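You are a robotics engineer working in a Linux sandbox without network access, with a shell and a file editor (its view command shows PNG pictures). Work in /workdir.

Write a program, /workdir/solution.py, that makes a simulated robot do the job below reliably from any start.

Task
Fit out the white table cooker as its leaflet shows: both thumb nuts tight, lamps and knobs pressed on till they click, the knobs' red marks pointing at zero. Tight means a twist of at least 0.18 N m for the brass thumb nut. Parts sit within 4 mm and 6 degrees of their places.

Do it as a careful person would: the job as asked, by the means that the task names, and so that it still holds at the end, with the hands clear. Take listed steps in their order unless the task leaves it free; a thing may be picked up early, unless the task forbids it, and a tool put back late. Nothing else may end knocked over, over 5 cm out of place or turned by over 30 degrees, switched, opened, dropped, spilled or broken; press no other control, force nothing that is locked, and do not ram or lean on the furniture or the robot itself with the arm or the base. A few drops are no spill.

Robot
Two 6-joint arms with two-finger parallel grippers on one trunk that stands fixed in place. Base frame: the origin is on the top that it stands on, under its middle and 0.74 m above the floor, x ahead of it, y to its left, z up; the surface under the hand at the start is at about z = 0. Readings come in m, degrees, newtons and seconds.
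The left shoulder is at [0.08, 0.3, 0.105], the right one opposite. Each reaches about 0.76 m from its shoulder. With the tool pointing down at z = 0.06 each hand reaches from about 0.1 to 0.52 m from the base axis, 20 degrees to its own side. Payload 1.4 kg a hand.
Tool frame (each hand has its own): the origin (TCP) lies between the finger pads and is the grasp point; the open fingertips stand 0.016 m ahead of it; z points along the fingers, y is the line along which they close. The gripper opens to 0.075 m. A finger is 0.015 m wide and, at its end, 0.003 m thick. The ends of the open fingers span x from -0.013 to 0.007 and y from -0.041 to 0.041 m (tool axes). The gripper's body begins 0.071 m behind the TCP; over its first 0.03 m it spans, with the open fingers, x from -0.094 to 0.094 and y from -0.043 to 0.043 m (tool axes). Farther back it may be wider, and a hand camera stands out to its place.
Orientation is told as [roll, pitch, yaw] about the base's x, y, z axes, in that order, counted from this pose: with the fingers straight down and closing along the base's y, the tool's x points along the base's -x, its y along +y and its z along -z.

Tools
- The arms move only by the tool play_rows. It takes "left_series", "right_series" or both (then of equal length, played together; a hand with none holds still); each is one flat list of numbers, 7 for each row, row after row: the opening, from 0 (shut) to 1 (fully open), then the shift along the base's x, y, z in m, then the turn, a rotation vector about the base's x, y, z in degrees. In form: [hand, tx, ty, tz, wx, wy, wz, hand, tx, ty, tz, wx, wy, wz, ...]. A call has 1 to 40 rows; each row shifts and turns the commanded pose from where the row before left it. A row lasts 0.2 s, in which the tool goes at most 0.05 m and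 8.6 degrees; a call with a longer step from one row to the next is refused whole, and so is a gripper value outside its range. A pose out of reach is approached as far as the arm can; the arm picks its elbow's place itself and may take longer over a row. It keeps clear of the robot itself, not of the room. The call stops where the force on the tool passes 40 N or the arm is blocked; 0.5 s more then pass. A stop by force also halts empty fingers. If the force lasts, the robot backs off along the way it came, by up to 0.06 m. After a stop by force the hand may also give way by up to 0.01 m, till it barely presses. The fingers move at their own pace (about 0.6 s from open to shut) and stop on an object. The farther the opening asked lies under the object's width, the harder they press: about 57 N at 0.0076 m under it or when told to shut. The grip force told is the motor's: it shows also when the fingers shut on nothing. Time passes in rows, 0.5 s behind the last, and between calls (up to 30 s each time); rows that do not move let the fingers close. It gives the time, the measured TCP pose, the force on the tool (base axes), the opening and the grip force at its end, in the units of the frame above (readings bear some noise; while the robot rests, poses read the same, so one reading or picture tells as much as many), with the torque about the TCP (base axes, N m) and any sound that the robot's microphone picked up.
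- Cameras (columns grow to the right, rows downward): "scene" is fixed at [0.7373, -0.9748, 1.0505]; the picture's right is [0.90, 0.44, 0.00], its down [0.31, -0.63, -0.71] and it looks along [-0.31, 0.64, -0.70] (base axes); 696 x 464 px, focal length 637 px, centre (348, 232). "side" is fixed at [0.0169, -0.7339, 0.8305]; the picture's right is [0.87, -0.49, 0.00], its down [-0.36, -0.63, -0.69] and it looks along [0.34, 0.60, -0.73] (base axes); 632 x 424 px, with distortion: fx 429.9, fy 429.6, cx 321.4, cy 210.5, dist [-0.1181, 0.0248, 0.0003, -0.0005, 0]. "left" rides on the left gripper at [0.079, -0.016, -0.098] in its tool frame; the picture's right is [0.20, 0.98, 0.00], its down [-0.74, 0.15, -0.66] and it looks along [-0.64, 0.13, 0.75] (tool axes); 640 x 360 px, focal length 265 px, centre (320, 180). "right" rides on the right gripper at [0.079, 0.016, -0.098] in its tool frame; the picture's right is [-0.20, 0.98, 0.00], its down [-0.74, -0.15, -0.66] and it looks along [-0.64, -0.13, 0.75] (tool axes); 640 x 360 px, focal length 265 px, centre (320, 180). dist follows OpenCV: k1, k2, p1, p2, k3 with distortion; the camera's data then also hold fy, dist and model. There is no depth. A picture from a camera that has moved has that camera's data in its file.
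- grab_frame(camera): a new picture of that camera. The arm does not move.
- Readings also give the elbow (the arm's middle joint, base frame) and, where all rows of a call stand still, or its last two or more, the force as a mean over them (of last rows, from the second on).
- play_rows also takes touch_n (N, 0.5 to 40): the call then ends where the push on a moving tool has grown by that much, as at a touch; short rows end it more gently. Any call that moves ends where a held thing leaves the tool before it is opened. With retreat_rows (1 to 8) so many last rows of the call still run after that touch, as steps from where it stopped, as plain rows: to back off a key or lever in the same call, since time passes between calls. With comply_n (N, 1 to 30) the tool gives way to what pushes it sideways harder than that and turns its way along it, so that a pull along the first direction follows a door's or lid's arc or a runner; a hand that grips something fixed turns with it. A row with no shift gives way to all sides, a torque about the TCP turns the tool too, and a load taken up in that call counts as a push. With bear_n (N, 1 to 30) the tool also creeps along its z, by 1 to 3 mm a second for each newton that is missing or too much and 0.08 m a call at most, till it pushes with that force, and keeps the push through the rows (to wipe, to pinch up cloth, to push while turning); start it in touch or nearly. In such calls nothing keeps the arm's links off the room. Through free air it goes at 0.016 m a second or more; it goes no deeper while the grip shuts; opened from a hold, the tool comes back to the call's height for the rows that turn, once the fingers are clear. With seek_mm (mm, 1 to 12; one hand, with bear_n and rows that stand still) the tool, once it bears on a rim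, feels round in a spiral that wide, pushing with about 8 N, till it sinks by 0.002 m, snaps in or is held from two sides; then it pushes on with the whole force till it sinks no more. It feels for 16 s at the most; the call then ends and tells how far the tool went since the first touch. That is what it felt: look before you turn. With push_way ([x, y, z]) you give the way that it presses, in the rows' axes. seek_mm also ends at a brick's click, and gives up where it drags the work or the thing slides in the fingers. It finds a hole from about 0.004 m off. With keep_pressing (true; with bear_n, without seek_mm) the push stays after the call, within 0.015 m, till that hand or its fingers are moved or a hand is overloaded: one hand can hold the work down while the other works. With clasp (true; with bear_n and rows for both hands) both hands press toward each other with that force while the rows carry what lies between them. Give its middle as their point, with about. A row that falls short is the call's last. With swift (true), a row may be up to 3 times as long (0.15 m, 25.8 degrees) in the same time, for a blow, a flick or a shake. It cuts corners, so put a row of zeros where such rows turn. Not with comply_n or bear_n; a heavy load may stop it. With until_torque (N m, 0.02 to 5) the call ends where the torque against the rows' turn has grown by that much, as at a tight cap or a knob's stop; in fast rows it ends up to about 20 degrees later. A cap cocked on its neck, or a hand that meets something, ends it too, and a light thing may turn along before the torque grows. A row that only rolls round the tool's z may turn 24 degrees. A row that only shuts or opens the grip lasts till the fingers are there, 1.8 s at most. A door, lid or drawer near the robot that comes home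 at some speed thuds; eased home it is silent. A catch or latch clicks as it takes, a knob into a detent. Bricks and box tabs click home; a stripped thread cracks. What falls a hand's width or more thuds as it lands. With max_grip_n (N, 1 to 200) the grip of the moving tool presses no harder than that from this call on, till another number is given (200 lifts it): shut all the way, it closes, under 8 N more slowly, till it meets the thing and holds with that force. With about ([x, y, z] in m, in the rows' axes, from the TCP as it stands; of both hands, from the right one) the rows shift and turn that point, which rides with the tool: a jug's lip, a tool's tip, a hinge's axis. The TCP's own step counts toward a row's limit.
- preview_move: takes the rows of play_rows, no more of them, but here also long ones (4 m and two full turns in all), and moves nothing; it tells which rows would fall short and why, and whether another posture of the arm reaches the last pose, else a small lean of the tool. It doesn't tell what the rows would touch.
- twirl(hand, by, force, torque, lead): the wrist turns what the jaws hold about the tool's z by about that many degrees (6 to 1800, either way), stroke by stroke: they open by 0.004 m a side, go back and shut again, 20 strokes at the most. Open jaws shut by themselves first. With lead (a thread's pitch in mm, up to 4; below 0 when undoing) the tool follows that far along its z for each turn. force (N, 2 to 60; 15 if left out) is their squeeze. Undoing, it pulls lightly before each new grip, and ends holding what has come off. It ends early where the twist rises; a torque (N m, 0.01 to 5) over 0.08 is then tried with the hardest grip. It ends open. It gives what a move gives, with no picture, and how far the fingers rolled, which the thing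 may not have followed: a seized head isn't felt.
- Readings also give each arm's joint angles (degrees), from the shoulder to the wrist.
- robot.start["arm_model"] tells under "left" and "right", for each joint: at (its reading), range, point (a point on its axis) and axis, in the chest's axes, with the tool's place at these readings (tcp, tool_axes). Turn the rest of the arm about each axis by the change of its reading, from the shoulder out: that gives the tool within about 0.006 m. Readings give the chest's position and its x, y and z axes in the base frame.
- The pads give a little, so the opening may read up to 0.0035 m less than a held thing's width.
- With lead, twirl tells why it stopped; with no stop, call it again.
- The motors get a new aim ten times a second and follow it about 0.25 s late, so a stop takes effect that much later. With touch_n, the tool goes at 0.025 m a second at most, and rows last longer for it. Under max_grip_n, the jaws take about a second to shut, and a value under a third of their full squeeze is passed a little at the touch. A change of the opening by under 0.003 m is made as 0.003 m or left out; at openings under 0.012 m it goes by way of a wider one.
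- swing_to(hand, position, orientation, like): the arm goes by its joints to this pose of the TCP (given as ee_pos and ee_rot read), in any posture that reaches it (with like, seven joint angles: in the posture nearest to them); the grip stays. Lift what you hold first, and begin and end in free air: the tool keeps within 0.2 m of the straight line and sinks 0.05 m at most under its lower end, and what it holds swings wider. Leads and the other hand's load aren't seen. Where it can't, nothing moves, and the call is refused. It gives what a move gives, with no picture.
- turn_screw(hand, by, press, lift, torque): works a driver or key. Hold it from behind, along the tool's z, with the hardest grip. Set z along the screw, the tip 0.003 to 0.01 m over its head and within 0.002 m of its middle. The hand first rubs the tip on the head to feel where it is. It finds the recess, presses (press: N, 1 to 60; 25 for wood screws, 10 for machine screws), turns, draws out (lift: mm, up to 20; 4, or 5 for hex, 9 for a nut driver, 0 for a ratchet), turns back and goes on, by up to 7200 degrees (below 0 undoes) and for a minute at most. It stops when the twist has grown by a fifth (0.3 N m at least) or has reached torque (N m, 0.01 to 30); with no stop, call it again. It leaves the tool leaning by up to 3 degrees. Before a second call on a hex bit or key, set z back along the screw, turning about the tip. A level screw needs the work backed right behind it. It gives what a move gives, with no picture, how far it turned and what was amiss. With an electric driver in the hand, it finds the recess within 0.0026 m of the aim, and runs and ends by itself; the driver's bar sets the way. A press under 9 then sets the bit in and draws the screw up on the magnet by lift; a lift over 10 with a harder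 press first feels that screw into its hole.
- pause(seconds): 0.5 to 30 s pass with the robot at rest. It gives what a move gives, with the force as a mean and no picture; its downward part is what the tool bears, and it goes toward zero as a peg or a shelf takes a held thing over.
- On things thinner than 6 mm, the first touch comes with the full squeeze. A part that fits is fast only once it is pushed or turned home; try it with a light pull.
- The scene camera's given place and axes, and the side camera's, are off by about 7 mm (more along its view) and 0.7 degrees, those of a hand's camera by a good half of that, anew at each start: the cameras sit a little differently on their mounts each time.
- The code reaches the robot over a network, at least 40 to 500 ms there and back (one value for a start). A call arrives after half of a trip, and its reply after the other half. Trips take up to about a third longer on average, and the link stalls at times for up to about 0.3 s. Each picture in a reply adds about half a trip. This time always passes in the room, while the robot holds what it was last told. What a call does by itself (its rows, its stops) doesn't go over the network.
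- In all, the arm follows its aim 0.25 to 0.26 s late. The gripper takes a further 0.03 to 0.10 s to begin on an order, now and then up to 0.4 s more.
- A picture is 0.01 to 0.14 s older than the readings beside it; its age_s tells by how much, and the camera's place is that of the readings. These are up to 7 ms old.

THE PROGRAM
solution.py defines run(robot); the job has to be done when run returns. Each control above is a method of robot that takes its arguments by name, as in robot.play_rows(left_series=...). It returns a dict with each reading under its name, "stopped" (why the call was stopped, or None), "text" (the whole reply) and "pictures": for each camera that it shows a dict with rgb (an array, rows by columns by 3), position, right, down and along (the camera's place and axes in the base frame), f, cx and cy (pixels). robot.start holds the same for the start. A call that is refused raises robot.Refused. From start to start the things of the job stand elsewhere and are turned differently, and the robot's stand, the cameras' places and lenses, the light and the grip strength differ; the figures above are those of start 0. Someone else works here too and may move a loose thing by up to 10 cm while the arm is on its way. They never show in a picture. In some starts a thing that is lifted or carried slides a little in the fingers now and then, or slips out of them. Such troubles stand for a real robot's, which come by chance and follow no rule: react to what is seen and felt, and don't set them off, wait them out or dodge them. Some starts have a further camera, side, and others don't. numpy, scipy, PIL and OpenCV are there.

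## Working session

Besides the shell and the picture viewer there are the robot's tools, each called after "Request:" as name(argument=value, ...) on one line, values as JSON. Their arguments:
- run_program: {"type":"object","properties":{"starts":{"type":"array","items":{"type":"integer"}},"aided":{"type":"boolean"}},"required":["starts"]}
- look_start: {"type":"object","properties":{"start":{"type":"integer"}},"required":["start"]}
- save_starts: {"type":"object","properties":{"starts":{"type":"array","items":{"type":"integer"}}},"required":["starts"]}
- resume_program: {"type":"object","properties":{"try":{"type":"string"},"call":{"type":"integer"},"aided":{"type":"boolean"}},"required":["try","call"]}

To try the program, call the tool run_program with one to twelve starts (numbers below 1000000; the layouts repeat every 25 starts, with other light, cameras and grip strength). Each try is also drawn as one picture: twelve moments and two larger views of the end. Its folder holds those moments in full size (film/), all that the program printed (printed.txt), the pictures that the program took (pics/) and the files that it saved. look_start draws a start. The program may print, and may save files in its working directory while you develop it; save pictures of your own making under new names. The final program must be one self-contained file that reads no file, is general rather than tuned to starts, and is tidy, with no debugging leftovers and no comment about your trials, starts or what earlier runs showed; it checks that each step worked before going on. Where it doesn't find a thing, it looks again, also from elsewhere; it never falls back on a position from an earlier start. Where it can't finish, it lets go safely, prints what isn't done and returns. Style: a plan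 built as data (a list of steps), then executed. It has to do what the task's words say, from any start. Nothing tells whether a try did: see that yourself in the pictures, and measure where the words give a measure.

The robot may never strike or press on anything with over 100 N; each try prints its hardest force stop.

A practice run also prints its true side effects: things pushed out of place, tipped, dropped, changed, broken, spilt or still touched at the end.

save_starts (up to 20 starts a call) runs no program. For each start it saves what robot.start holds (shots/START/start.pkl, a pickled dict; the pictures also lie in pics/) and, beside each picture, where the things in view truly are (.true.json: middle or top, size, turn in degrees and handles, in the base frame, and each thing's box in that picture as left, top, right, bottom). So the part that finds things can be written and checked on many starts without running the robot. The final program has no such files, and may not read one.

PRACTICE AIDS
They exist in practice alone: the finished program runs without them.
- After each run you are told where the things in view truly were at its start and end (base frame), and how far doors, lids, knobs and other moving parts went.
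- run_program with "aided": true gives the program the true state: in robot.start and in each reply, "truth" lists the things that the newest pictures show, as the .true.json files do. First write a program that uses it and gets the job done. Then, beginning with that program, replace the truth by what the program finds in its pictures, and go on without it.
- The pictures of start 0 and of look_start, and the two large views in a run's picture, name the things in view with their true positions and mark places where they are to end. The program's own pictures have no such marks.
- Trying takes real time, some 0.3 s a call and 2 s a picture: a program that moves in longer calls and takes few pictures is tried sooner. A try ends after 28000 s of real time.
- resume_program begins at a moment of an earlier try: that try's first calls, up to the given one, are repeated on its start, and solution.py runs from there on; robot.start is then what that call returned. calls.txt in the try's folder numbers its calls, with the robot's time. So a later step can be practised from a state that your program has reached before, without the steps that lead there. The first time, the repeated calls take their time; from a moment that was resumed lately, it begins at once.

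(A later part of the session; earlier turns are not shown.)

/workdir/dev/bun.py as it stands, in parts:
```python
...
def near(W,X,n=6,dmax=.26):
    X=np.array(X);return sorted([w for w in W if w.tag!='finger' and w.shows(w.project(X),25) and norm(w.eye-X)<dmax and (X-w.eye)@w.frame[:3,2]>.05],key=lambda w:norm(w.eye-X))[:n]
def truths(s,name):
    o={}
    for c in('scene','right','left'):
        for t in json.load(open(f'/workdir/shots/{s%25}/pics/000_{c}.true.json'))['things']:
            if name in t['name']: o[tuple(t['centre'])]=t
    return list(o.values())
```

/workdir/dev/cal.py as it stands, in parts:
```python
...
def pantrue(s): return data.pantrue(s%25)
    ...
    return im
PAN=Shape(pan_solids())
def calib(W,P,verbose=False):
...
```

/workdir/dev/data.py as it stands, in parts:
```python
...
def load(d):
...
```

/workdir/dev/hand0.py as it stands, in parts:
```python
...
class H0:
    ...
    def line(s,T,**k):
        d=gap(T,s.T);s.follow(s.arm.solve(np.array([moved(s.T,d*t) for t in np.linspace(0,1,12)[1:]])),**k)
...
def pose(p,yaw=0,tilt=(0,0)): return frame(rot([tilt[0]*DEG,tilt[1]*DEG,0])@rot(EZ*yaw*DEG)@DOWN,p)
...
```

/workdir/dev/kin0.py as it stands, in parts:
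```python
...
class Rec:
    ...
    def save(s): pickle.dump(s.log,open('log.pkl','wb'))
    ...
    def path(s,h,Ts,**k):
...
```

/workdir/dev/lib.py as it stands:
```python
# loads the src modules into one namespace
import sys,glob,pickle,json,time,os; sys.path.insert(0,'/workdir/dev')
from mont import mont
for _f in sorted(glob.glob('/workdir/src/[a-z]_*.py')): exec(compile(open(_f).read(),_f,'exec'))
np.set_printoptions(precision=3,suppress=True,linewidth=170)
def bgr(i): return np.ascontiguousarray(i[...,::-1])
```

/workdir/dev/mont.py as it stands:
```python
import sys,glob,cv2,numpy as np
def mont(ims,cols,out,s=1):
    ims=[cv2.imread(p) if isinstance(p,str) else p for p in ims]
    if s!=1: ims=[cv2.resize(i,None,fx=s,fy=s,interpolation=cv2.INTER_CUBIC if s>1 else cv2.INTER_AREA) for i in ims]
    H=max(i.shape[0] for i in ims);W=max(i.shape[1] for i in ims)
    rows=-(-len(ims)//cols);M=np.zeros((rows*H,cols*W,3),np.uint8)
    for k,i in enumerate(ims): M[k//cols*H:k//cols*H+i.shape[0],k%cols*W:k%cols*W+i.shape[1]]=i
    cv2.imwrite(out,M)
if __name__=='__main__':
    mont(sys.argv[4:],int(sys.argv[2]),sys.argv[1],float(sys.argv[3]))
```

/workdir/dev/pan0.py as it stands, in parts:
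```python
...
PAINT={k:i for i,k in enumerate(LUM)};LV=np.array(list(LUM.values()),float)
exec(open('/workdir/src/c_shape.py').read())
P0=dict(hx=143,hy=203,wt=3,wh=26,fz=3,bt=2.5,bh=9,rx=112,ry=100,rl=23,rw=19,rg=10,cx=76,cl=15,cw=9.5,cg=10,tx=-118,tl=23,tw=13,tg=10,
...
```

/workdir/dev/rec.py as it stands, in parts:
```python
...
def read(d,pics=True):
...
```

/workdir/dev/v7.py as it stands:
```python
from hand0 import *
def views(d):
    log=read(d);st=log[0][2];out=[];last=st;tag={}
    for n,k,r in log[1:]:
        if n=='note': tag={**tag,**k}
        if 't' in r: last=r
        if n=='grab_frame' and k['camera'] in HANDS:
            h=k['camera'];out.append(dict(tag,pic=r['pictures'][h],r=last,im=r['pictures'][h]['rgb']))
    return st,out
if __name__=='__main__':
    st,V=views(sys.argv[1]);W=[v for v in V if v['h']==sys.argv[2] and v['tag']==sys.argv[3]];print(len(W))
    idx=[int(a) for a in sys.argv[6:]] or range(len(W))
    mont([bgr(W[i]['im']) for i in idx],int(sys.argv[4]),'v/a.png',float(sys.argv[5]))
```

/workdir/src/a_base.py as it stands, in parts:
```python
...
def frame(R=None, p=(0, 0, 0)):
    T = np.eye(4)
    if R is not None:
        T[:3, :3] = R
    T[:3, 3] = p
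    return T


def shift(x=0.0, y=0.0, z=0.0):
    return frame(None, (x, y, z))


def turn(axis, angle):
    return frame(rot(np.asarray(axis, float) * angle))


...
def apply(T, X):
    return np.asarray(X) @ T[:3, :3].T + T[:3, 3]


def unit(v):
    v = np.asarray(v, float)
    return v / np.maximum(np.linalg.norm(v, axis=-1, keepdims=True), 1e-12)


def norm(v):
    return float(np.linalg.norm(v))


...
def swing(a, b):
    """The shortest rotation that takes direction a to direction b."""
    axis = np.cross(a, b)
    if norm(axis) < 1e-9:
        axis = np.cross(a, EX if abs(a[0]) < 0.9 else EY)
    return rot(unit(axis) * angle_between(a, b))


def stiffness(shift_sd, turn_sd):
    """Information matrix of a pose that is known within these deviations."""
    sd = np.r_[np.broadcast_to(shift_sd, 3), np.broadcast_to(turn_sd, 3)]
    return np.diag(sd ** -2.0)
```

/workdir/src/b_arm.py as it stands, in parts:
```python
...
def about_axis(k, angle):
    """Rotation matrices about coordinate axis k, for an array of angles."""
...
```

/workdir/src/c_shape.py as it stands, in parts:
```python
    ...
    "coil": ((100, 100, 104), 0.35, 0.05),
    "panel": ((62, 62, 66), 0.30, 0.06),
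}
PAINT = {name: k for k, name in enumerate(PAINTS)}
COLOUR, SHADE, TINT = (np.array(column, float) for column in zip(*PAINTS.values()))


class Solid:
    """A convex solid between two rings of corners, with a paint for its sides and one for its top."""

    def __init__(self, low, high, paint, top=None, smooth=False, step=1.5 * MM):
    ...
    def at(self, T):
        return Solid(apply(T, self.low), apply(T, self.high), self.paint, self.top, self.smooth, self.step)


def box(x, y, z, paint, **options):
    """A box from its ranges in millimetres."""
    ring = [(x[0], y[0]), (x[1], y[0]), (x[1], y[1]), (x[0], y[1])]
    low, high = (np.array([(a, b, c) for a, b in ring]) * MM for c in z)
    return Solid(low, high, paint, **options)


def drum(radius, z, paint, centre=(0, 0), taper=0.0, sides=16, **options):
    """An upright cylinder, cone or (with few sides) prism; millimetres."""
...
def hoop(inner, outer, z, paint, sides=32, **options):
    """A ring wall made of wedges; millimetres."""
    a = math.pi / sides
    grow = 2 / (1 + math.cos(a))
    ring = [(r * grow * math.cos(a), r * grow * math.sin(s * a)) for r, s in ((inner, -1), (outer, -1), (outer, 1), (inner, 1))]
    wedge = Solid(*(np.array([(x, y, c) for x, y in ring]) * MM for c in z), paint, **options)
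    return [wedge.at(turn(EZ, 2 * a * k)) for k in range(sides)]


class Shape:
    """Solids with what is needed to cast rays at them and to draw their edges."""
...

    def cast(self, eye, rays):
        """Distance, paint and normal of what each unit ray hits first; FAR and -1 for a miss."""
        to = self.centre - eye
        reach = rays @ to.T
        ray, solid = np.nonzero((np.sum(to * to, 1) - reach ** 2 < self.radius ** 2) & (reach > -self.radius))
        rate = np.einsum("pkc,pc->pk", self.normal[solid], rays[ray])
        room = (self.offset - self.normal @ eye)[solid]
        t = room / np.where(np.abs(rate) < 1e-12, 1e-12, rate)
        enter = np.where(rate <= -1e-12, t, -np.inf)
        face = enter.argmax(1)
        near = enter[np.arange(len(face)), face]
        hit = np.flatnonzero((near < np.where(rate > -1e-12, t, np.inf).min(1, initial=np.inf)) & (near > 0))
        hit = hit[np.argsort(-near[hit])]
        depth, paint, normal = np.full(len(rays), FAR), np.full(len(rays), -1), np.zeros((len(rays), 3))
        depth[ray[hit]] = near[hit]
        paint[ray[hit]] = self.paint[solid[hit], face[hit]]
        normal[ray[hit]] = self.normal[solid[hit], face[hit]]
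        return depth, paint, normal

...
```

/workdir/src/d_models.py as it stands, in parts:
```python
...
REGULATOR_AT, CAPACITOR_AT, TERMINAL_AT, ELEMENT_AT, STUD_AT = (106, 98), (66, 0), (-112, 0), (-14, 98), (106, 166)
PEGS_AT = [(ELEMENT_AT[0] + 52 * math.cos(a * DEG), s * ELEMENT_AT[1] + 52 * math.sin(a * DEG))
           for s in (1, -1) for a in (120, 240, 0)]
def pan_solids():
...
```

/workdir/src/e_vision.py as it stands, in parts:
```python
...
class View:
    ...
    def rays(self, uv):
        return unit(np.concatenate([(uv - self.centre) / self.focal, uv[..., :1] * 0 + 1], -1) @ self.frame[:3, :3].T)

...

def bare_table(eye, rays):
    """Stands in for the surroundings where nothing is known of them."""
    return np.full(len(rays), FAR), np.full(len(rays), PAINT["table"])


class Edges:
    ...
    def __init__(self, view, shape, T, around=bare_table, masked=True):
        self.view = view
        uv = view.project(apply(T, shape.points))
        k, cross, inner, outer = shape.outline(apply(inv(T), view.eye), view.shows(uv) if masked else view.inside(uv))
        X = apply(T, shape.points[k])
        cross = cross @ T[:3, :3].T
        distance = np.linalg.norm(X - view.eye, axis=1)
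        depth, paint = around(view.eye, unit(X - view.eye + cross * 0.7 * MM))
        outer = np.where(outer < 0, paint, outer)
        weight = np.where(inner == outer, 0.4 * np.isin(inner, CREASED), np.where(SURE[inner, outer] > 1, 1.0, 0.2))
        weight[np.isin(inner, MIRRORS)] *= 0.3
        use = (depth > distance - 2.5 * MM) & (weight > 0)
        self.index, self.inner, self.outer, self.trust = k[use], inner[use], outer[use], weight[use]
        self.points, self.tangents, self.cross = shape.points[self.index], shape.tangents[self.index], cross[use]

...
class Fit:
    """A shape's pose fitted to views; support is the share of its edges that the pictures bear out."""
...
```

View /workdir/v/a.png

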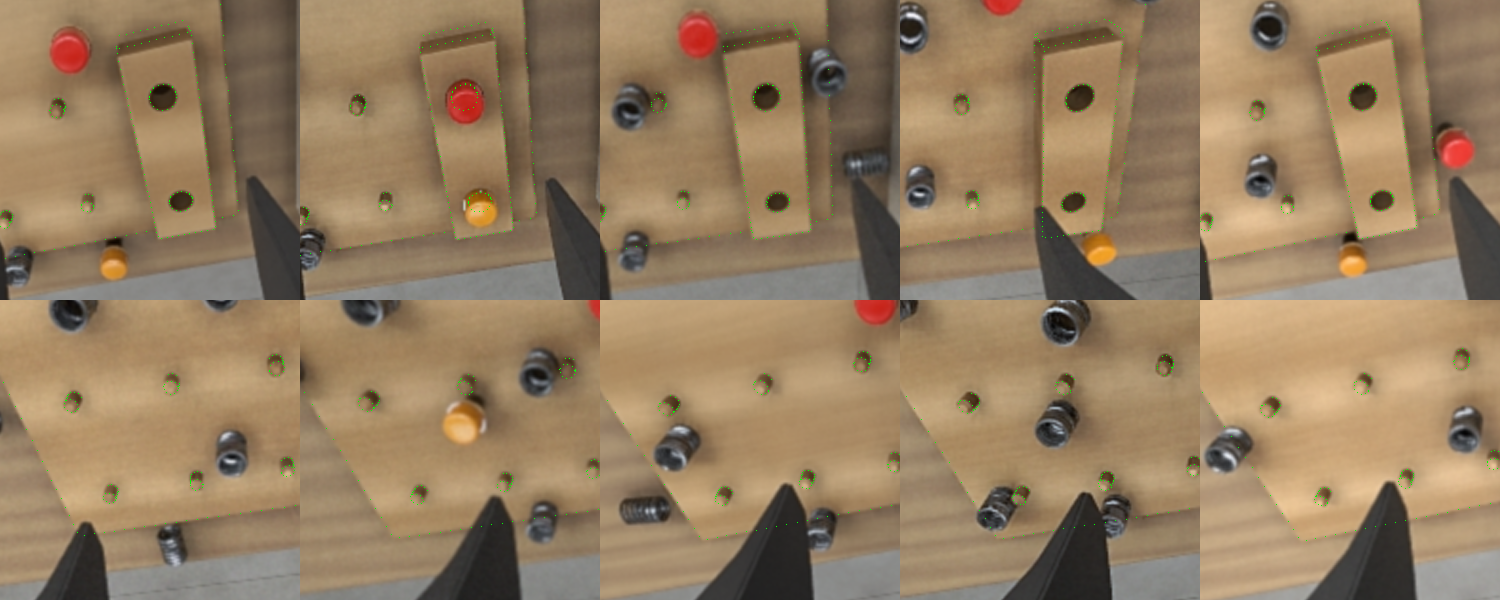

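```bash
cd /workdir; cat dev/fing.py
```

```text
from cal import *
import lib
ALL=pickle.load(open('/tmp/ALL.pkl','rb'))
for s,V in ALL.items():
    for h in ():print(s,h,len(A.S),A.white,A.error[24:27]/MM,np.sqrt(np.diag(A.doubt))[24:27]/MM)
W=[]
for s,V in ALL.items():
    for h in HANDS: W+=[(s,h,w) for w in V[h] if w.tag=='finger'] or [(s,h,w) for w in V[h][7:11]]
keys=sorted({(s,h) for s,h,w in W});dm={k:np.zeros(6) for k in keys}
F=lib.FINGER
def shp(w): return Shape(gripper_solids(w.arm.side,w.width))
def toolof(k,w): return w.frame@inv(moved(w.arm.mount,dm[k]))
free=[(i,j) for i in range(6) for j in range(1,5)]+[(0,0),(1,0),(3,0)];F0=F.copy()
for it,reach in enumerate((16,12,8,6,4,3,3,2,2)):
    n=len(free);H=np.zeros((n+6*len(keys),)*2);g=np.zeros(len(H));tot=0;cnt=0;cache={}
    for s,h,w in W:
        k=(s,h);T=toolof(k,w);key=round(w.width,3)
        if key not in cache:
            sh=shp(w);D=[]
            for i,j in free:
                F[i,j]+=1e-4;p=shp(w).points;F[i,j]-=1e-4;D.append((p-sh.points)/1e-4 if len(p)==len(sh.points) else sh.points*0)
            cache[key]=sh,np.array(D)
        sh,D=cache[key];e=Edges(w,sh,T,lambda eye,r:(np.full(len(r),FAR),np.full(len(r),PAINT['room'])),masked=False);e.match(T,reach);r,J=e.misfit(T)
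        wt=e.weight/(1+(r/max(reach/3,.8))**2)**2/max(1,reach/3)**2*(e.points[:,2]>-.058)*.3
        Jp=np.einsum('pnc,nc->np',D[:,e.index]@T[:3,:3].T,J[:,:3])
        Jm=np.array([J@gap(w.frame@inv(moved(w.arm.mount,dm[k]+d*1e-6)),T)/1e-6 for d in np.eye(6)]).T
        idx=np.r_[:n,n+6*keys.index(k):n+6*keys.index(k)+6];JJ=np.c_[Jp,Jm]
        H[np.ix_(idx,idx)]+=JJ.T@(JJ*wt[:,None]);g[idx]+=JJ.T@(wt*r);tot+=np.sum(e.weight*np.exp(-.5*r**2));cnt+=e.trust.sum()
    H[:n,:n]+=np.eye(n)/4**2;g[:n]+=np.array([F[a]-F0[a] for a in free])/4**2
    for i,k in enumerate(keys):
        I=np.linalg.inv(ALL[k[0]][k[1]][0].arm.doubt[24:,24:]);sl=slice(n+6*i,n+6*i+6);H[sl,sl]+=I;g[sl]+=I@dm[k]
    x=-np.linalg.solve(H,g)
    for a,v in zip(free,x): F[a]+=v
    for i,k in enumerate(keys): dm[k]+=x[n+6*i:n+6*i+6]
    print(reach,tot/cnt)
print(F.round(1).tolist());print(np.sqrt(np.diag(np.linalg.inv(H)))[:n].round(1))
for k in keys: print(k,dm[k]/([MM]*3+[DEG]*3))
ims=[draw(w,[(shp(w),toolof((s,h),w))],3)[330:,330:1600] for s,h,w in (W[9],W[16])]
mont(ims,1,'v/a.png')
```

```bash
cd /workdir; python3 dev/mont.py v/a.png 3 0.75 shots/{1,2,4,7,9,13}/pics/000_scene.png
```

```text
(no output)
```

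View /workdir/v/a.png

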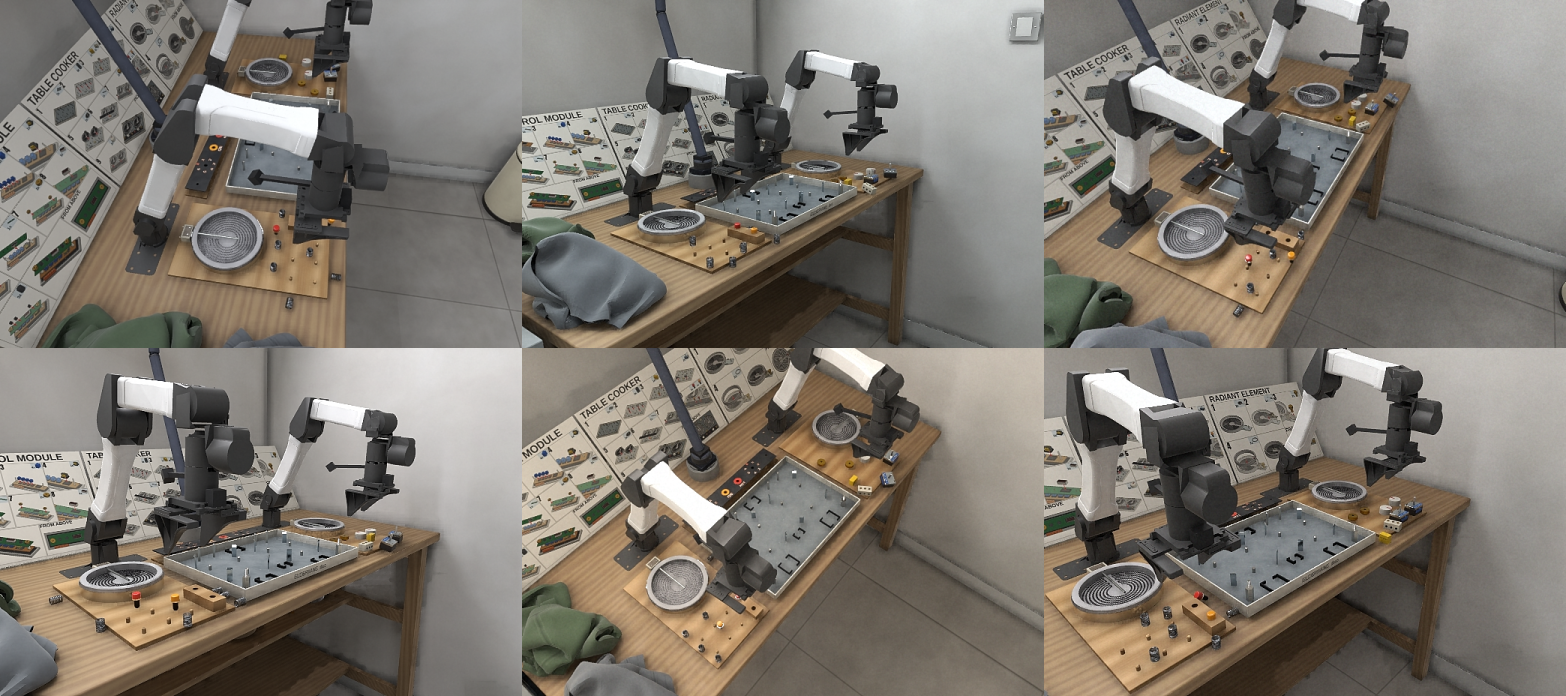

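```bash
cd /workdir; export OMP_NUM_THREADS=1; python3 - <<'E'
s=open('src/c_shape.py').read()
s=s.replace('''    def cast(self, eye, rays):''','''    def skin(self, count=100):
        """Samples of the outer surface, enough of each paint: points, normals, paints and areas."""
        rng = np.random.default_rng(0)
        quads, normals, paints = [], [], []
        for s, normal, paint in zip(self.solids, self.normal, self.paint):
            n = len(s.low)
            for a, b, faces in ((s.low, s.high, np.arange(n)), (s.low, s.low * 0 + s.low.mean(0), [n] * n),
                                (s.high, s.high * 0 + s.high.mean(0), [n + 1] * n)):
                quads.append(np.stack([a, np.roll(a, -1, 0), np.roll(b, -1, 0), b], 1))
                normals.append(normal[faces])
                paints.append(paint[faces])
        quads, normals, paints = np.vstack(quads), np.vstack(normals), np.concatenate(paints)
        corners = np.vstack([quads[:, :3], quads[:, [0, 2, 3]]])
        areas = np.linalg.norm(np.cross(corners[:, 1] - corners[:, 0], corners[:, 2] - corners[:, 0]), axis=1) / 2
        k = np.searchsorted(np.cumsum(areas), (np.arange(40 * count) + 0.5) * areas.sum() / (40 * count))
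        points = np.einsum("nk,nkc->nc", rng.dirichlet(np.ones(3), len(k)), corners[k])
        normals, paints = normals[k % len(quads)], paints[k % len(quads)]
        outside = np.ones(len(k), bool)
        for normal, offset in zip(self.normal, self.offset):
            outside &= ((points + 0.05 * MM * normals) @ normal.T > offset).any(1)
        chosen, shares = [], []
        for paint in np.unique(paints[outside]):
            own = np.flatnonzero(outside & (paints == paint))
            number = min(len(own), max(14, count * len(own) // outside.sum()))
            chosen += list(own[((np.arange(number) + 0.5) * len(own) / number).astype(int)])
            shares += [len(own) / number * areas.sum() / len(k)] * number
        return points[chosen], normals[chosen], paints[chosen], np.array(shares)

    def cast(self, eye, rays):''')
s=s.replace('''        ray, solid = np.nonzero((np.sum(to * to, 1) - reach ** 2 < self.radius ** 2) & (reach > -self.radius))
''','''        ray, solid = np.nonzero((reach * reach > np.sum(to * to, 1) - self.radius ** 2) & (reach > -self.radius))
''')
s=s.replace('''    "panel": ((62, 62, 66), 0.30, 0.06),
''','''    "panel": ((62, 62, 66), 0.30, 0.06),
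    "edge": ((100, 70, 45), 0.30, 0.06),
    "bore": ((50, 35, 20), 0.30, 0.06),
    "mirror": ((120, 100, 80), 0.30, 0.12),
    "plate": ((130, 134, 138), 0.40, 0.06),
    "case": ((40, 33, 30), 0.30, 0.06),
    "liner": ((75, 75, 78), 0.30, 0.06),
    "ceramic": ((160, 155, 140), 0.30, 0.06),
''')
s=s.replace('''    ring = [(r * grow * math.cos(a), r * grow * math.sin(s * a)) for r, s in ((inner, -1), (outer, -1), (outer, 1), (inner, 1))]
    wedge = Solid(*(np.array([(x, y, c) for x, y in ring]) * MM for c in z), paint, **options)
''','''    ring = [(r * math.cos(a), r * math.sin(s * a)) for r, s in ((inner, -1), (outer, -1), (outer, 1), (inner, 1))]
    wedge = Solid(*(np.array([(x * grow, y * grow, c) for x, y in ring]) * MM for c in z), paint, **options)
''')
open('src/c_shape.py','w').write(s)
E
cat >> src/d_models.py <<'E'


def board_solids(long, wide):
    return [box((-long, long), (-wide, wide), (0, 7.6), "edge", top="board", step=6 * MM)]


def rack_solids():
    """The board with the holder for the lamps and the pegs for the springs."""
    solids = board_solids(174.5, 99.5) + [box((71.4, 165.8), (55.1, 84.8), (7, 28), "edge", top="board", step=3 * MM)]
    for x in (94, 146):
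        solids.append(drum(5.6, (27, 28.1), "bore", (x, 70), sides=10))
        solids += [drum(3.2, (7, 16), "edge", (x, y), top="board", sides=10) for y in (-70, -24, 22)]
    return solids


def rest_solids():
    return board_solids(28, 197) + [box((-22, 22), (y - 9, y + 9), (7, 24), "edge") for y in (-130, 130)]


def bench_solids(front):
    return [box((-400, front), (-1000, 1000), (-40, 0), "table", step=10 * MM)]


def stand_solids():
    """The robot's own pole, and the plates and feet of its arms."""
    solids = [drum(57, (0, 45), "liner", step=FAR), drum(40, (45, 400), "liner", step=FAR)]
    for y in (-300, 300):
        solids += [box((22, 98), (y - 100, y + 100), (0, 6), "panel", step=FAR),
                   drum(48, (6, 160), "finger", (60, y), step=FAR)]
    return solids


def regulator_solids():
    solids = [box((-16.8, 16.8), (-20.8, 20.8), (0, 17.2), "case"),
              box((-16.8, 16.8), (-20.8, 20.8), (17.2, 23), "mirror", top="plate"),
              box((7.4, 16.4), (-19.8, 19.8), (22, 23.1), "blue"), box((15, 16.9), (-16, 16), (5, 13.6), "blue"),
              drum(3, (23, 46.5), "mirror", sides=10, top="shine")]
    return solids + [box((-13.8, -12.8), (y - 3, y + 3), (23, 26), "brass") for y in (-13.8, 13.8)]


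def terminal_solids():
    solids = [box((-10.8, 10.8), (-20.8, 20.8), (0, 18.6), "white")]
    for y in (-13, 0, 13):
        solids += [drum(3.3, (18, 18.9), "brass", (0, y), sides=10),
                   drum(2.8, (-10.9, 10.9), "black", (-7.8, y), sides=10).at(turn(EY, 90 * DEG))]
    return solids


def element_solids():
    solids = hoop(68.6, 80.7, (8.7, 27.2), "liner", top="ring", step=4 * MM)
    solids += hoop(80.7, 82.6, (0, 19), "mirror", step=4 * MM)
    return solids + [drum(80, (0, 8.7), "coil", step=FAR), box((-105.2, -84.4), (-17.8, 17.8), (6, 24.4), "ceramic"),
                     box((-102.2, -87.4), (-14.8, 14.8), (24, 24.9), "mirror")]


def panel_solids():
    solids = [box((-28, 28), (-185, 185), (0, 3), "panel", step=4 * MM)]
    for s, paint in ((-1, "orange"), (1, "red")):
        solids += [drum(11.3, (2, 3.1), paint, (0, s * LAMP_AT)), drum(5.5, (2, 3.2), "bore", (0, s * LAMP_AT)),
                   drum(4.9, (2, 3.1), "bore", (0, s * REGULATOR_AT[1]), sides=12),
                   drum(3.5, (2, 3.1), "bore", (0, s * STUD_AT[1]), sides=10)]
    return solids


def nut_solids():
    return [drum(13.1, (5, 14), "brass", sides=20), drum(6.2, (0, 5), "brass"),
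            drum(2.6, (-0.1, 14.1), "bore", sides=10)]


def lamp_solids(paint):
    return [drum(5, (0, 18), "black", sides=12), drum(8, (18, 20), "mirror"), drum(7, (20, 28), paint)]


def knob_solids():
    return [drum(16.8, (0, 16.8), "white", taper=0.4, sides=24), box((-15.2, -1.7), (-1.4, 1.4), (16, 17), "red"),
            box((-17, -14), (-1.4, 1.4), (5, 16), "red"), drum(3.2, (-0.1, 1), "bore", sides=10)]


class Kind:
    """A sort of thing: its shape, the turns that leave it the same, how it may lie and how it may be held.

    ups are its own directions that may point up at rest. A pinch is a point (mm), the direction along
    which the fingers close on it, the width there, and how far past the point their tips may reach.
    """

    def __init__(self, name, solids, same=1, either_end=False, is_round=False, ups=(EZ,), pinches=(), lean=0, mass=0.0):
        self.name, self.shape, self.is_round, self.lean, self.mass = name, Shape(solids), is_round, lean * DEG, mass
        self.ups = [unit(up) for up in ups]
        self.spins = same > 2
        turns = [turn(EZ, 2 * math.pi * k / same) for k in range(same)]
        flip = frame(None, self.shape.middle) @ turn(EX, math.pi) @ frame(None, -self.shape.middle)
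        self.same = np.array(turns + [flip @ T for T in turns] * either_end)
        if not pinches:
            return
        self.skin = self.shape.skin(300 if self.shape.reach > 0.05 else 100)
        grasps = []
        for (point, closing, width, depths), sense, angle in itertools.product(pinches, (1, -1), GRASP_ANGLES):
            across = sense * unit(closing)
            along = rot(across * angle) @ -EZ
            grasps += [(frame(np.c_[np.cross(across, along), across, along],
                              np.array(point) * MM + along * (depth * MM - FINGERTIP)), width * MM, depth * MM)
                       for depth in depths]
        self.grasps, self.widths, self.depths = map(np.array, zip(*grasps))

    def resting(self, up, yaw=0.0, spin=0.0):
        """Its frames, for arrays of angles, with the middle above the origin and the lowest corner at height 0."""
        tipped = swing(up, EZ)
        T = np.zeros(np.shape(yaw) + (4, 4))
        T[..., :3, :3] = about_axis(2, yaw) @ tipped @ about_axis(2, spin + 0 * yaw)
        T[..., :2, 3] = -(T[..., :3, :3] @ self.shape.middle)[..., :2]
        T[..., 2, 3], T[..., 3, 3] = -(self.shape.corners @ tipped[2]).min(), 1
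        return T


def all_round(radius, height, width, depths, count):
    """Pinches at equal angles about a thing's axis."""
    return [((radius * math.cos(a), radius * math.sin(a), height), (math.cos(a), math.sin(a), 0), width, depths)
            for a in np.arange(count) * (2 if radius else 1) * math.pi / count]


FINGERTIP = 15 * MM
GRASP_ANGLES = np.arange(-180, 180, 7.5) * DEG
PAN, BOARD, RACK = Kind("pan", pan_solids()), Kind("board", board_solids(173, 105)), Kind("rack", rack_solids())
REST, STAND = Kind("rest", rest_solids()), Kind("stand", stand_solids())
SPRING = Kind("support spring", [drum(7.2, (0, 19.8), "spring")], 24, True, True, (EZ, EX),
              [((0, 0, z), EY, 15, (3, 7)) for z in (10, 14)], lean=20)
CAPACITOR = Kind("capacitor", [box((-7.4, 7.4), (-12.9, 12.9), (0, 22), "yellow")], 2, True, False, (EZ, EX, EY),
                 [((0, 0, z), way, width, (3, 7)) for z in (11, 15) for way, width in ((EX, 15), (EY, 26))], lean=15)
TERMINAL = Kind("terminal block", terminal_solids(), 2, ups=(EZ, EX, EY, -EZ), lean=20,
                pinches=[((0, 0, z), way, width, (3, 7)) for z in (10, 14) for way, width in ((EX, 22), (EY, 42))])
REGULATOR = Kind("energy regulator", regulator_solids(), ups=(EZ, EX, -EX, EY, -EY), lean=20,
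                 pinches=[((0, 0, z), way, width, (3, 7)) for z in (12, 16) for way, width in ((EX, 34), (EY, 42))])
ELEMENT = Kind("element", element_solids(), pinches=all_round(75.5, 19, 14, (7,), 18), mass=0.3)
PANEL = Kind("control panel", panel_solids(), mass=0.17,
             pinches=[((0, y, 1.5), EX, 56, (9,)) for y in (-50, -25, 0, 25, 50)])
NUT = Kind("thumb nut", nut_solids(), 24, False, True, (EZ, -EZ, EX, (5, 0, 7)), [((0, 0, 9.5), EY, 26, (3, 6))], lean=25)
LAMPS = {paint: Kind(paint + " lamp", lamp_solids(paint), 24, False, True, (EZ, -EZ, (6, 0, 1)),
                     [((0, 0, 24), EY, 14, (3, 5))]) for paint in ("orange", "red")}
KNOB = Kind("knob", knob_solids(), 1, False, True, (EZ, -EZ, EX), all_round(0, 9.5, 34, (3, 7), 12), lean=25)
E
sed -i 's/^PEGS_AT = \[/LAMP_AT = 28\nPEGS_AT = [/' src/d_models.py
sed -i 's/^PAN=Shape(pan_solids())/PANK=PAN;PAN=PANK.shape/' dev/cal.py
python3 -c "
import sys,time;sys.path.insert(0,'dev');t=time.time()
from lib import *
print(time.time()-t)
for k in (SPRING,CAPACITOR,TERMINAL,REGULATOR,ELEMENT,PANEL,NUT,KNOB,LAMPS['red']): print(k.name,len(k.grasps),len(k.same),len(k.skin[0]),k.skin[3].sum()*1e6,len(k.shape.points))
"
```

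```text
1.0649049282073975
support spring 384 48 100 1222.2207850164984 272
capacitor 768 4 100 2550.0800000000004 168
terminal block 768 2 121 4152.476656056264 816
energy regulator 768 1 125 6831.1606825487315 940
element 1728 1 301 76390.79522205408 3124
control panel 480 1 334 44014.4749662956 928
thumb nut 192 24 111 2001.477500807931 462
knob 2304 1 124 3480.087873285275 530
red lamp 192 24 98 1409.113508683921 416
```

```bash
cd /workdir; export OMP_NUM_THREADS=1; python3 - <<'E'
s=open('src/e_vision.py').read()
s=s.replace('def bare_table(eye, rays):','def bare_table(view, rays):').replace('around(view.eye, unit(','around(view, unit(')
open('src/e_vision.py','w').write(s)
E
cat > src/f_world.py <<'E'


# ------------------------------------------------------------------------------------------------
# What is known of the bench
# ------------------------------------------------------------------------------------------------

class Thing:
    def __init__(self, kind, pose):
        self.kind, self.pose = kind, pose
        self.slot = None

    @property
    def middle(self):
        return apply(self.pose, self.kind.shape.middle)

    def cast(self, eye, rays):
        return self.kind.shape.cast(apply(inv(self.pose), eye), rays @ self.pose[:3, :3])[:2]

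    def met_by(self, eye, rays):
        """Indices of the rays that come near it."""
        to = self.middle - eye
        inside = to @ to - self.kind.shape.reach ** 2
        return np.arange(len(rays)) if inside < 0 else np.flatnonzero(rays @ to > math.sqrt(inside))


def cast_at(things, eye, rays):
    """Distance and paint of what each ray meets among these things."""
    depth, paint = np.full(len(rays), FAR), np.full(len(rays), PAINT["room"])
    for thing in things:
        k = thing.met_by(eye, rays)
        if len(k):
            distance, colour = thing.cast(eye, rays[k])
            nearer = distance < depth[k]
            depth[k[nearer]], paint[k[nearer]] = distance[nearer], colour[nearer]
    return depth, paint


def among(things):
    """The surroundings, as Fit takes them."""
    return lambda view, rays: cast_at(things, view.eye, rays)
E
cat > dev/stats.py <<'E'
from bun import *
ALL=pickle.load(open('/tmp/ALL.pkl','rb'))
NAMES={'spring':(SPRING,90),'capacitor':(CAPACITOR,90),'terminal':(TERMINAL,90),'regulator':(REGULATOR,90),'element':(ELEMENT,180),'panel':(PANEL,90),'nut':(NUT,90),'knob':(KNOB,90)}
def world(s):
    dy=.05*(s%25 in(1,4));th=[Thing(Kind('bench',bench_solids(503)),np.eye(4)),Thing(STAND,np.eye(4)),Thing(PANK,pantrue(s)),Thing(BOARD,shift(.3,.33+dy)),Thing(RACK,shift(.301,-.345+dy))]
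    W=[w for h in HANDS for w in ALL[s][h]]
    for n,(K,nom) in NAMES.items():
        for t in truths(s,n):
            if t['tilt']: continue
            T=frame(rot(EZ*(t['yaw']-nom)*DEG),[*t['centre'][:2],t['foot_top_z'][0]])@shift(x=.012*(n=='element'))
            if n=='panel': th.append(Thing(REST,shift(z=-.024)@T))
            V=near(W,np.array(t['centre']),5,.3)
            if V: T=Fit(K.shape,T,V,stiffness([2*MM,2*MM,1*MM],[.2*DEG,.2*DEG,3*DEG]),(4,3,2),among(th)).pose
            th.append(Thing(K,T))
    return th
if __name__=='__main__':
  rows=[];names=list(PAINTS)
  for s in ALL:
    th=world(s)
    for hi,h in enumerate(HANDS):
      for vi,w in enumerate(ALL[s][h]):
        if w.tag in('finger','other'): continue
        uv=np.stack(np.meshgrid(np.arange(1,640,2.),np.arange(1,360,2.)),-1);d,p=cast_at(th,w.eye,w.rays(uv.reshape(-1,2)));p=p.reshape(uv.shape[:2]).astype(np.uint8);d=d.reshape(p.shape)
        g=w.gripper[1::2,1::2];p[g]=PAINT['finger'];d[g]=.1
        X=w.eye+w.rays(uv)*d[...,None]
        ok=(cv2.erode(p,np.ones((2,2)))==cv2.dilate(p,np.ones((2,2))))&((d<.3)&(np.abs(X[...,1])<.5)&(X[...,0]>.02)|(p==PAINT['room']))
        c=w.image[1::2,1::2]
        for k in np.unique(p[ok]):
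            m=c[ok&(p==k)];m=m[np.random.default_rng(0).integers(len(m),size=min(len(m),150))]
            rows.append(np.c_[m,np.tile([k,s,hi,vi],(len(m),1))])
  np.save('/tmp/rows.npy',np.vstack(rows))
E
time python3 dev/stats.py; cat > dev/st2.py <<'E'
from lib import *
R=np.load('/tmp/rows.npy').astype(float);names=list(PAINTS)
for s in np.unique(R[:,4]):
  for h in(0,1):
    m=R[(R[:,4]==s)&(R[:,5]==h)];f=lambda n:np.median(m[m[:,3]==PAINT[n],:3],0)
    fl=f('floor');pv=[np.median(m[(m[:,3]==PAINT['floor'])&(m[:,6]==v),1]) for v in np.unique(m[m[:,3]==PAINT['floor'],6])]
    print(int(s),h,fl,*[n+str((f(n)/fl*[112,120,126]).round()) for n in('table','board','finger','rim')],np.percentile(pv,[10,90]).round())
E
python3 dev/st2.py
```

```text
0 0 [115. 120. 123.] table[98. 82. 65.] board[123.  98.  70.] finger[49. 49. 48.] rim[182. 182. 176.] [108. 129.]
0 1 [117. 116. 116.] table[117.  98.  78.] board[146. 117.  84.] finger[59. 58. 58.] rim[204. 205. 201.] [104. 126.]
1 0 [113. 118. 122.] table[85. 70. 55.] board[111.  87.  61.] finger[56. 56. 55.] rim[190. 191. 184.] [111. 128.]
1 1 [108. 118. 123.] table[133. 112.  89.] board[171. 141. 102.] finger[60. 59. 58.] rim[208. 206. 202.] [108. 131.]
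3 0 [125. 133. 137.] table[93. 78. 63.] board[111.  88.  62.] finger[50. 50. 50.] rim[190. 189. 184.] [122. 147.]
3 1 [131. 139. 145.] table[129. 109.  88.] board[165. 136. 101.] finger[63. 63. 63.] rim[198. 199. 194.] [125. 148.]
5 0 [127. 130. 133.] table[94. 80. 64.] board[115.  91.  66.] finger[55. 54. 54.] rim[187. 189. 184.] [121. 143.]
5 1 [110. 113. 116.] table[120. 101.  80.] board[158. 128.  93.] finger[60. 59. 59.] rim[207. 207. 203.] [101. 123.]
8 0 [121. 128. 136.] table[101.  84.  67.] board[118.  93.  65.] finger[45. 46. 44.] rim[195. 195. 186.] [115. 143.]
8 1 [114. 120. 122.] table[113.  96.  77.] board[134. 107.  80.] finger[57. 57. 57.] rim[209. 209. 204.] [112. 132.]
11 0 [123. 137. 149.] table[90. 76. 61.] board[117.  94.  67.] finger[49. 49. 49.] rim[192. 190. 184.] [122. 148.]
11 1 [119. 122. 125.] table[107.  90.  73.] board[146. 118.  86.] finger[55. 54. 53.] rim[192. 193. 187.] [111. 132.]
27 0 [109. 109. 107.] table[113.  95.  74.] board[126. 100.  71.] finger[50. 50. 48.] rim[181. 182. 178.] [ 95. 124.]
27 1 [100.  99.  98.] table[132. 112.  87.] board[168. 137.  99.] finger[57. 56. 55.] rim[214. 217. 212.] [ 86. 112.]
37 0 [117. 123. 129.] table[115.  96.  76.] board[128. 101.  71.] finger[51. 50. 49.] rim[188. 188. 183.] [107. 153.]
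37 1 [ 98. 105. 112.] table[135. 113.  89.] board[170. 139. 101.] finger[63. 63. 62.] rim[203. 203. 198.] [ 88. 122.]
39 0 [137. 150. 157.] table[115.  98.  78.] board[125. 100.  71.] finger[49. 49. 47.] rim[191. 189. 185.] [126. 182.]
39 1 [ 95. 100. 101.] table[138. 114.  90.] board[174. 142. 102.] finger[59. 58. 57.] rim[211. 210. 206.] [ 87. 116.]
real	0m58.025s
user	0m51.131s
sys	0m6.779s
```

```bash
cd /workdir; export OMP_NUM_THREADS=1; cat > dev/st2.py <<'E'
from lib import *
R=np.load('/tmp/rows.npy').astype(float);names=list(PAINTS)
for s in np.unique(R[:,4]):
  for h in(0,1):
    k=(R[:,4]==s)&(R[:,5]==h);m=R[k];R[k,:3]*=np.array([112,120,126])/np.median(m[m[:,3]==PAINT['floor'],:3],0)
L=np.log(R[:,:3]+12);F=np.c_[L.mean(1),L[:,0]-L[:,2],L[:,1]-(L[:,0]+L[:,2])/2]
im=np.full((1200,1500,3),255,np.uint8)
for k,n in enumerate(names):
    m=R[:,3]==k
    if m.sum()<20: continue
    f=F[m];q=np.percentile(f,[5,50,95],axis=0)
    print('%-8s'%n,m.sum(),np.median(R[m,:3],0).round(),'sd',((q[2]-q[0])/3.3).round(3),'mid',((q[2]+q[0])/2).round(2),'slope',np.polyfit(f[:,0],f[:,1],1)[0].round(2))
    ox,oy=k%6*250,k//6*240;cv2.rectangle(im,(ox,oy),(ox+250,oy+240),(0,0,0));cv2.putText(im,n,(ox+5,oy+15),0,.5,(0,0,0));cv2.line(im,(ox+100,oy),(ox+100,oy+240),(200,200,200))
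    for a,c in list(zip(f,R[m,:3]))[::max(1,m.sum()//3000)]: im[oy+int(np.clip((5.7-a[0])*80,0,239)),ox+int(np.clip(100+a[1]*85,0,249))]=(c[::-1]*.8).clip(0,200)
cv2.imwrite('v/a.png',im)
E
python3 dev/st2.py
```

```text
table    53831 [112.  94.  75.] sd [0.321 0.049 0.014] mid [4.47 0.34 0.02] slope -0.03
board    43548 [133. 106.  77.] sd [0.457 0.063 0.016] mid [4.39 0.48 0.04] slope -0.05
room     56655 [146. 147. 146.] sd [0.197 0.059 0.013] mid [4.97 0.05 0.02] slope -0.11
finger   58950 [56. 56. 55.] sd [0.495 0.075 0.016] mid [4.42 0.08 0.01] slope -0.03
rim      35263 [197. 197. 192.] sd [0.171 0.028 0.007] mid [5.24 0.04 0.01] slope -0.06
wall     52665 [104. 102.  96.] sd [0.211 0.071 0.008] mid [4.72 0.12 0.02] slope -0.1
floor    51101 [112. 120. 126.] sd [0.156 0.013 0.007] mid [ 4.81 -0.1   0.01] slope -0.03
black    34328 [28. 29. 29.] sd [0.374 0.041 0.023] mid [ 3.59 -0.05  0.  ] slope -0.01
steel    46020 [77. 85. 89.] sd [0.158 0.066 0.01 ] mid [ 4.54 -0.1   0.02] slope 0.1
shine    29807 [127. 131. 131.] sd [0.284 0.062 0.009] mid [ 5.01 -0.05  0.01] slope 0.04
spring   9323 [73. 69. 67.] sd [0.386 0.125 0.015] mid [4.43 0.13 0.  ] slope -0.12
yellow   6180 [163. 137.  40.] sd [0.327 0.204 0.09 ] mid [4.52 1.18 0.38] slope -0.32
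brass    5937 [128. 100.  37.] sd [0.384 0.344 0.09 ] mid [4.55 0.94 0.24] slope -0.55
white    8804 [172. 171. 164.] sd [0.283 0.071 0.011] mid [4.91 0.13 0.02] slope -0.23
blue     4401 [ 81. 101. 146.] sd [0.249 0.234 0.021] mid [ 4.75 -0.63 -0.05] slope 0.56
red      6963 [209.  73.  64.] sd [0.114 0.159 0.06 ] mid [ 4.67  1.04 -0.4 ] slope -0.54
orange   7377 [226. 162.  57.] sd [0.119 0.224 0.09 ] mid [4.89 1.26 0.31] slope -0.72
ring     16816 [170. 171. 176.] sd [0.149 0.011 0.006] mid [ 5.18 -0.03 -0.01] slope -0.05
coil     12801 [107. 108. 112.] sd [0.292 0.013 0.011] mid [ 4.7  -0.03 -0.01] slope -0.01
panel    23743 [66. 66. 68.] sd [0.247 0.066 0.012] mid [ 4.46  0.04 -0.01] slope 0.04
edge     20701 [80. 59. 38.] sd [0.273 0.098 0.018] mid [4.27 0.57 0.05] slope 0.01
bore     11959 [33. 22. 13.] sd [0.558 0.379 0.157] mid [ 3.72  0.78 -0.07] slope 0.26
mirror   16206 [106.  89.  68.] sd [0.223 0.185 0.023] mid [4.65 0.26 0.03] slope -0.44
plate    7072 [123. 129. 132.] sd [0.197 0.032 0.009] mid [ 4.89 -0.05  0.01] slope -0.02
case     6260 [34. 27. 21.] sd [0.215 0.081 0.027] mid [3.76 0.33 0.01] slope 0.0
liner    21222 [77. 75. 74.] sd [0.329 0.109 0.015] mid [ 4.34  0.12 -0.  ] slope 0.03
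ceramic  3250 [126. 120. 108.] sd [0.311 0.064 0.008] mid [4.87 0.16 0.03] slope -0.14
```

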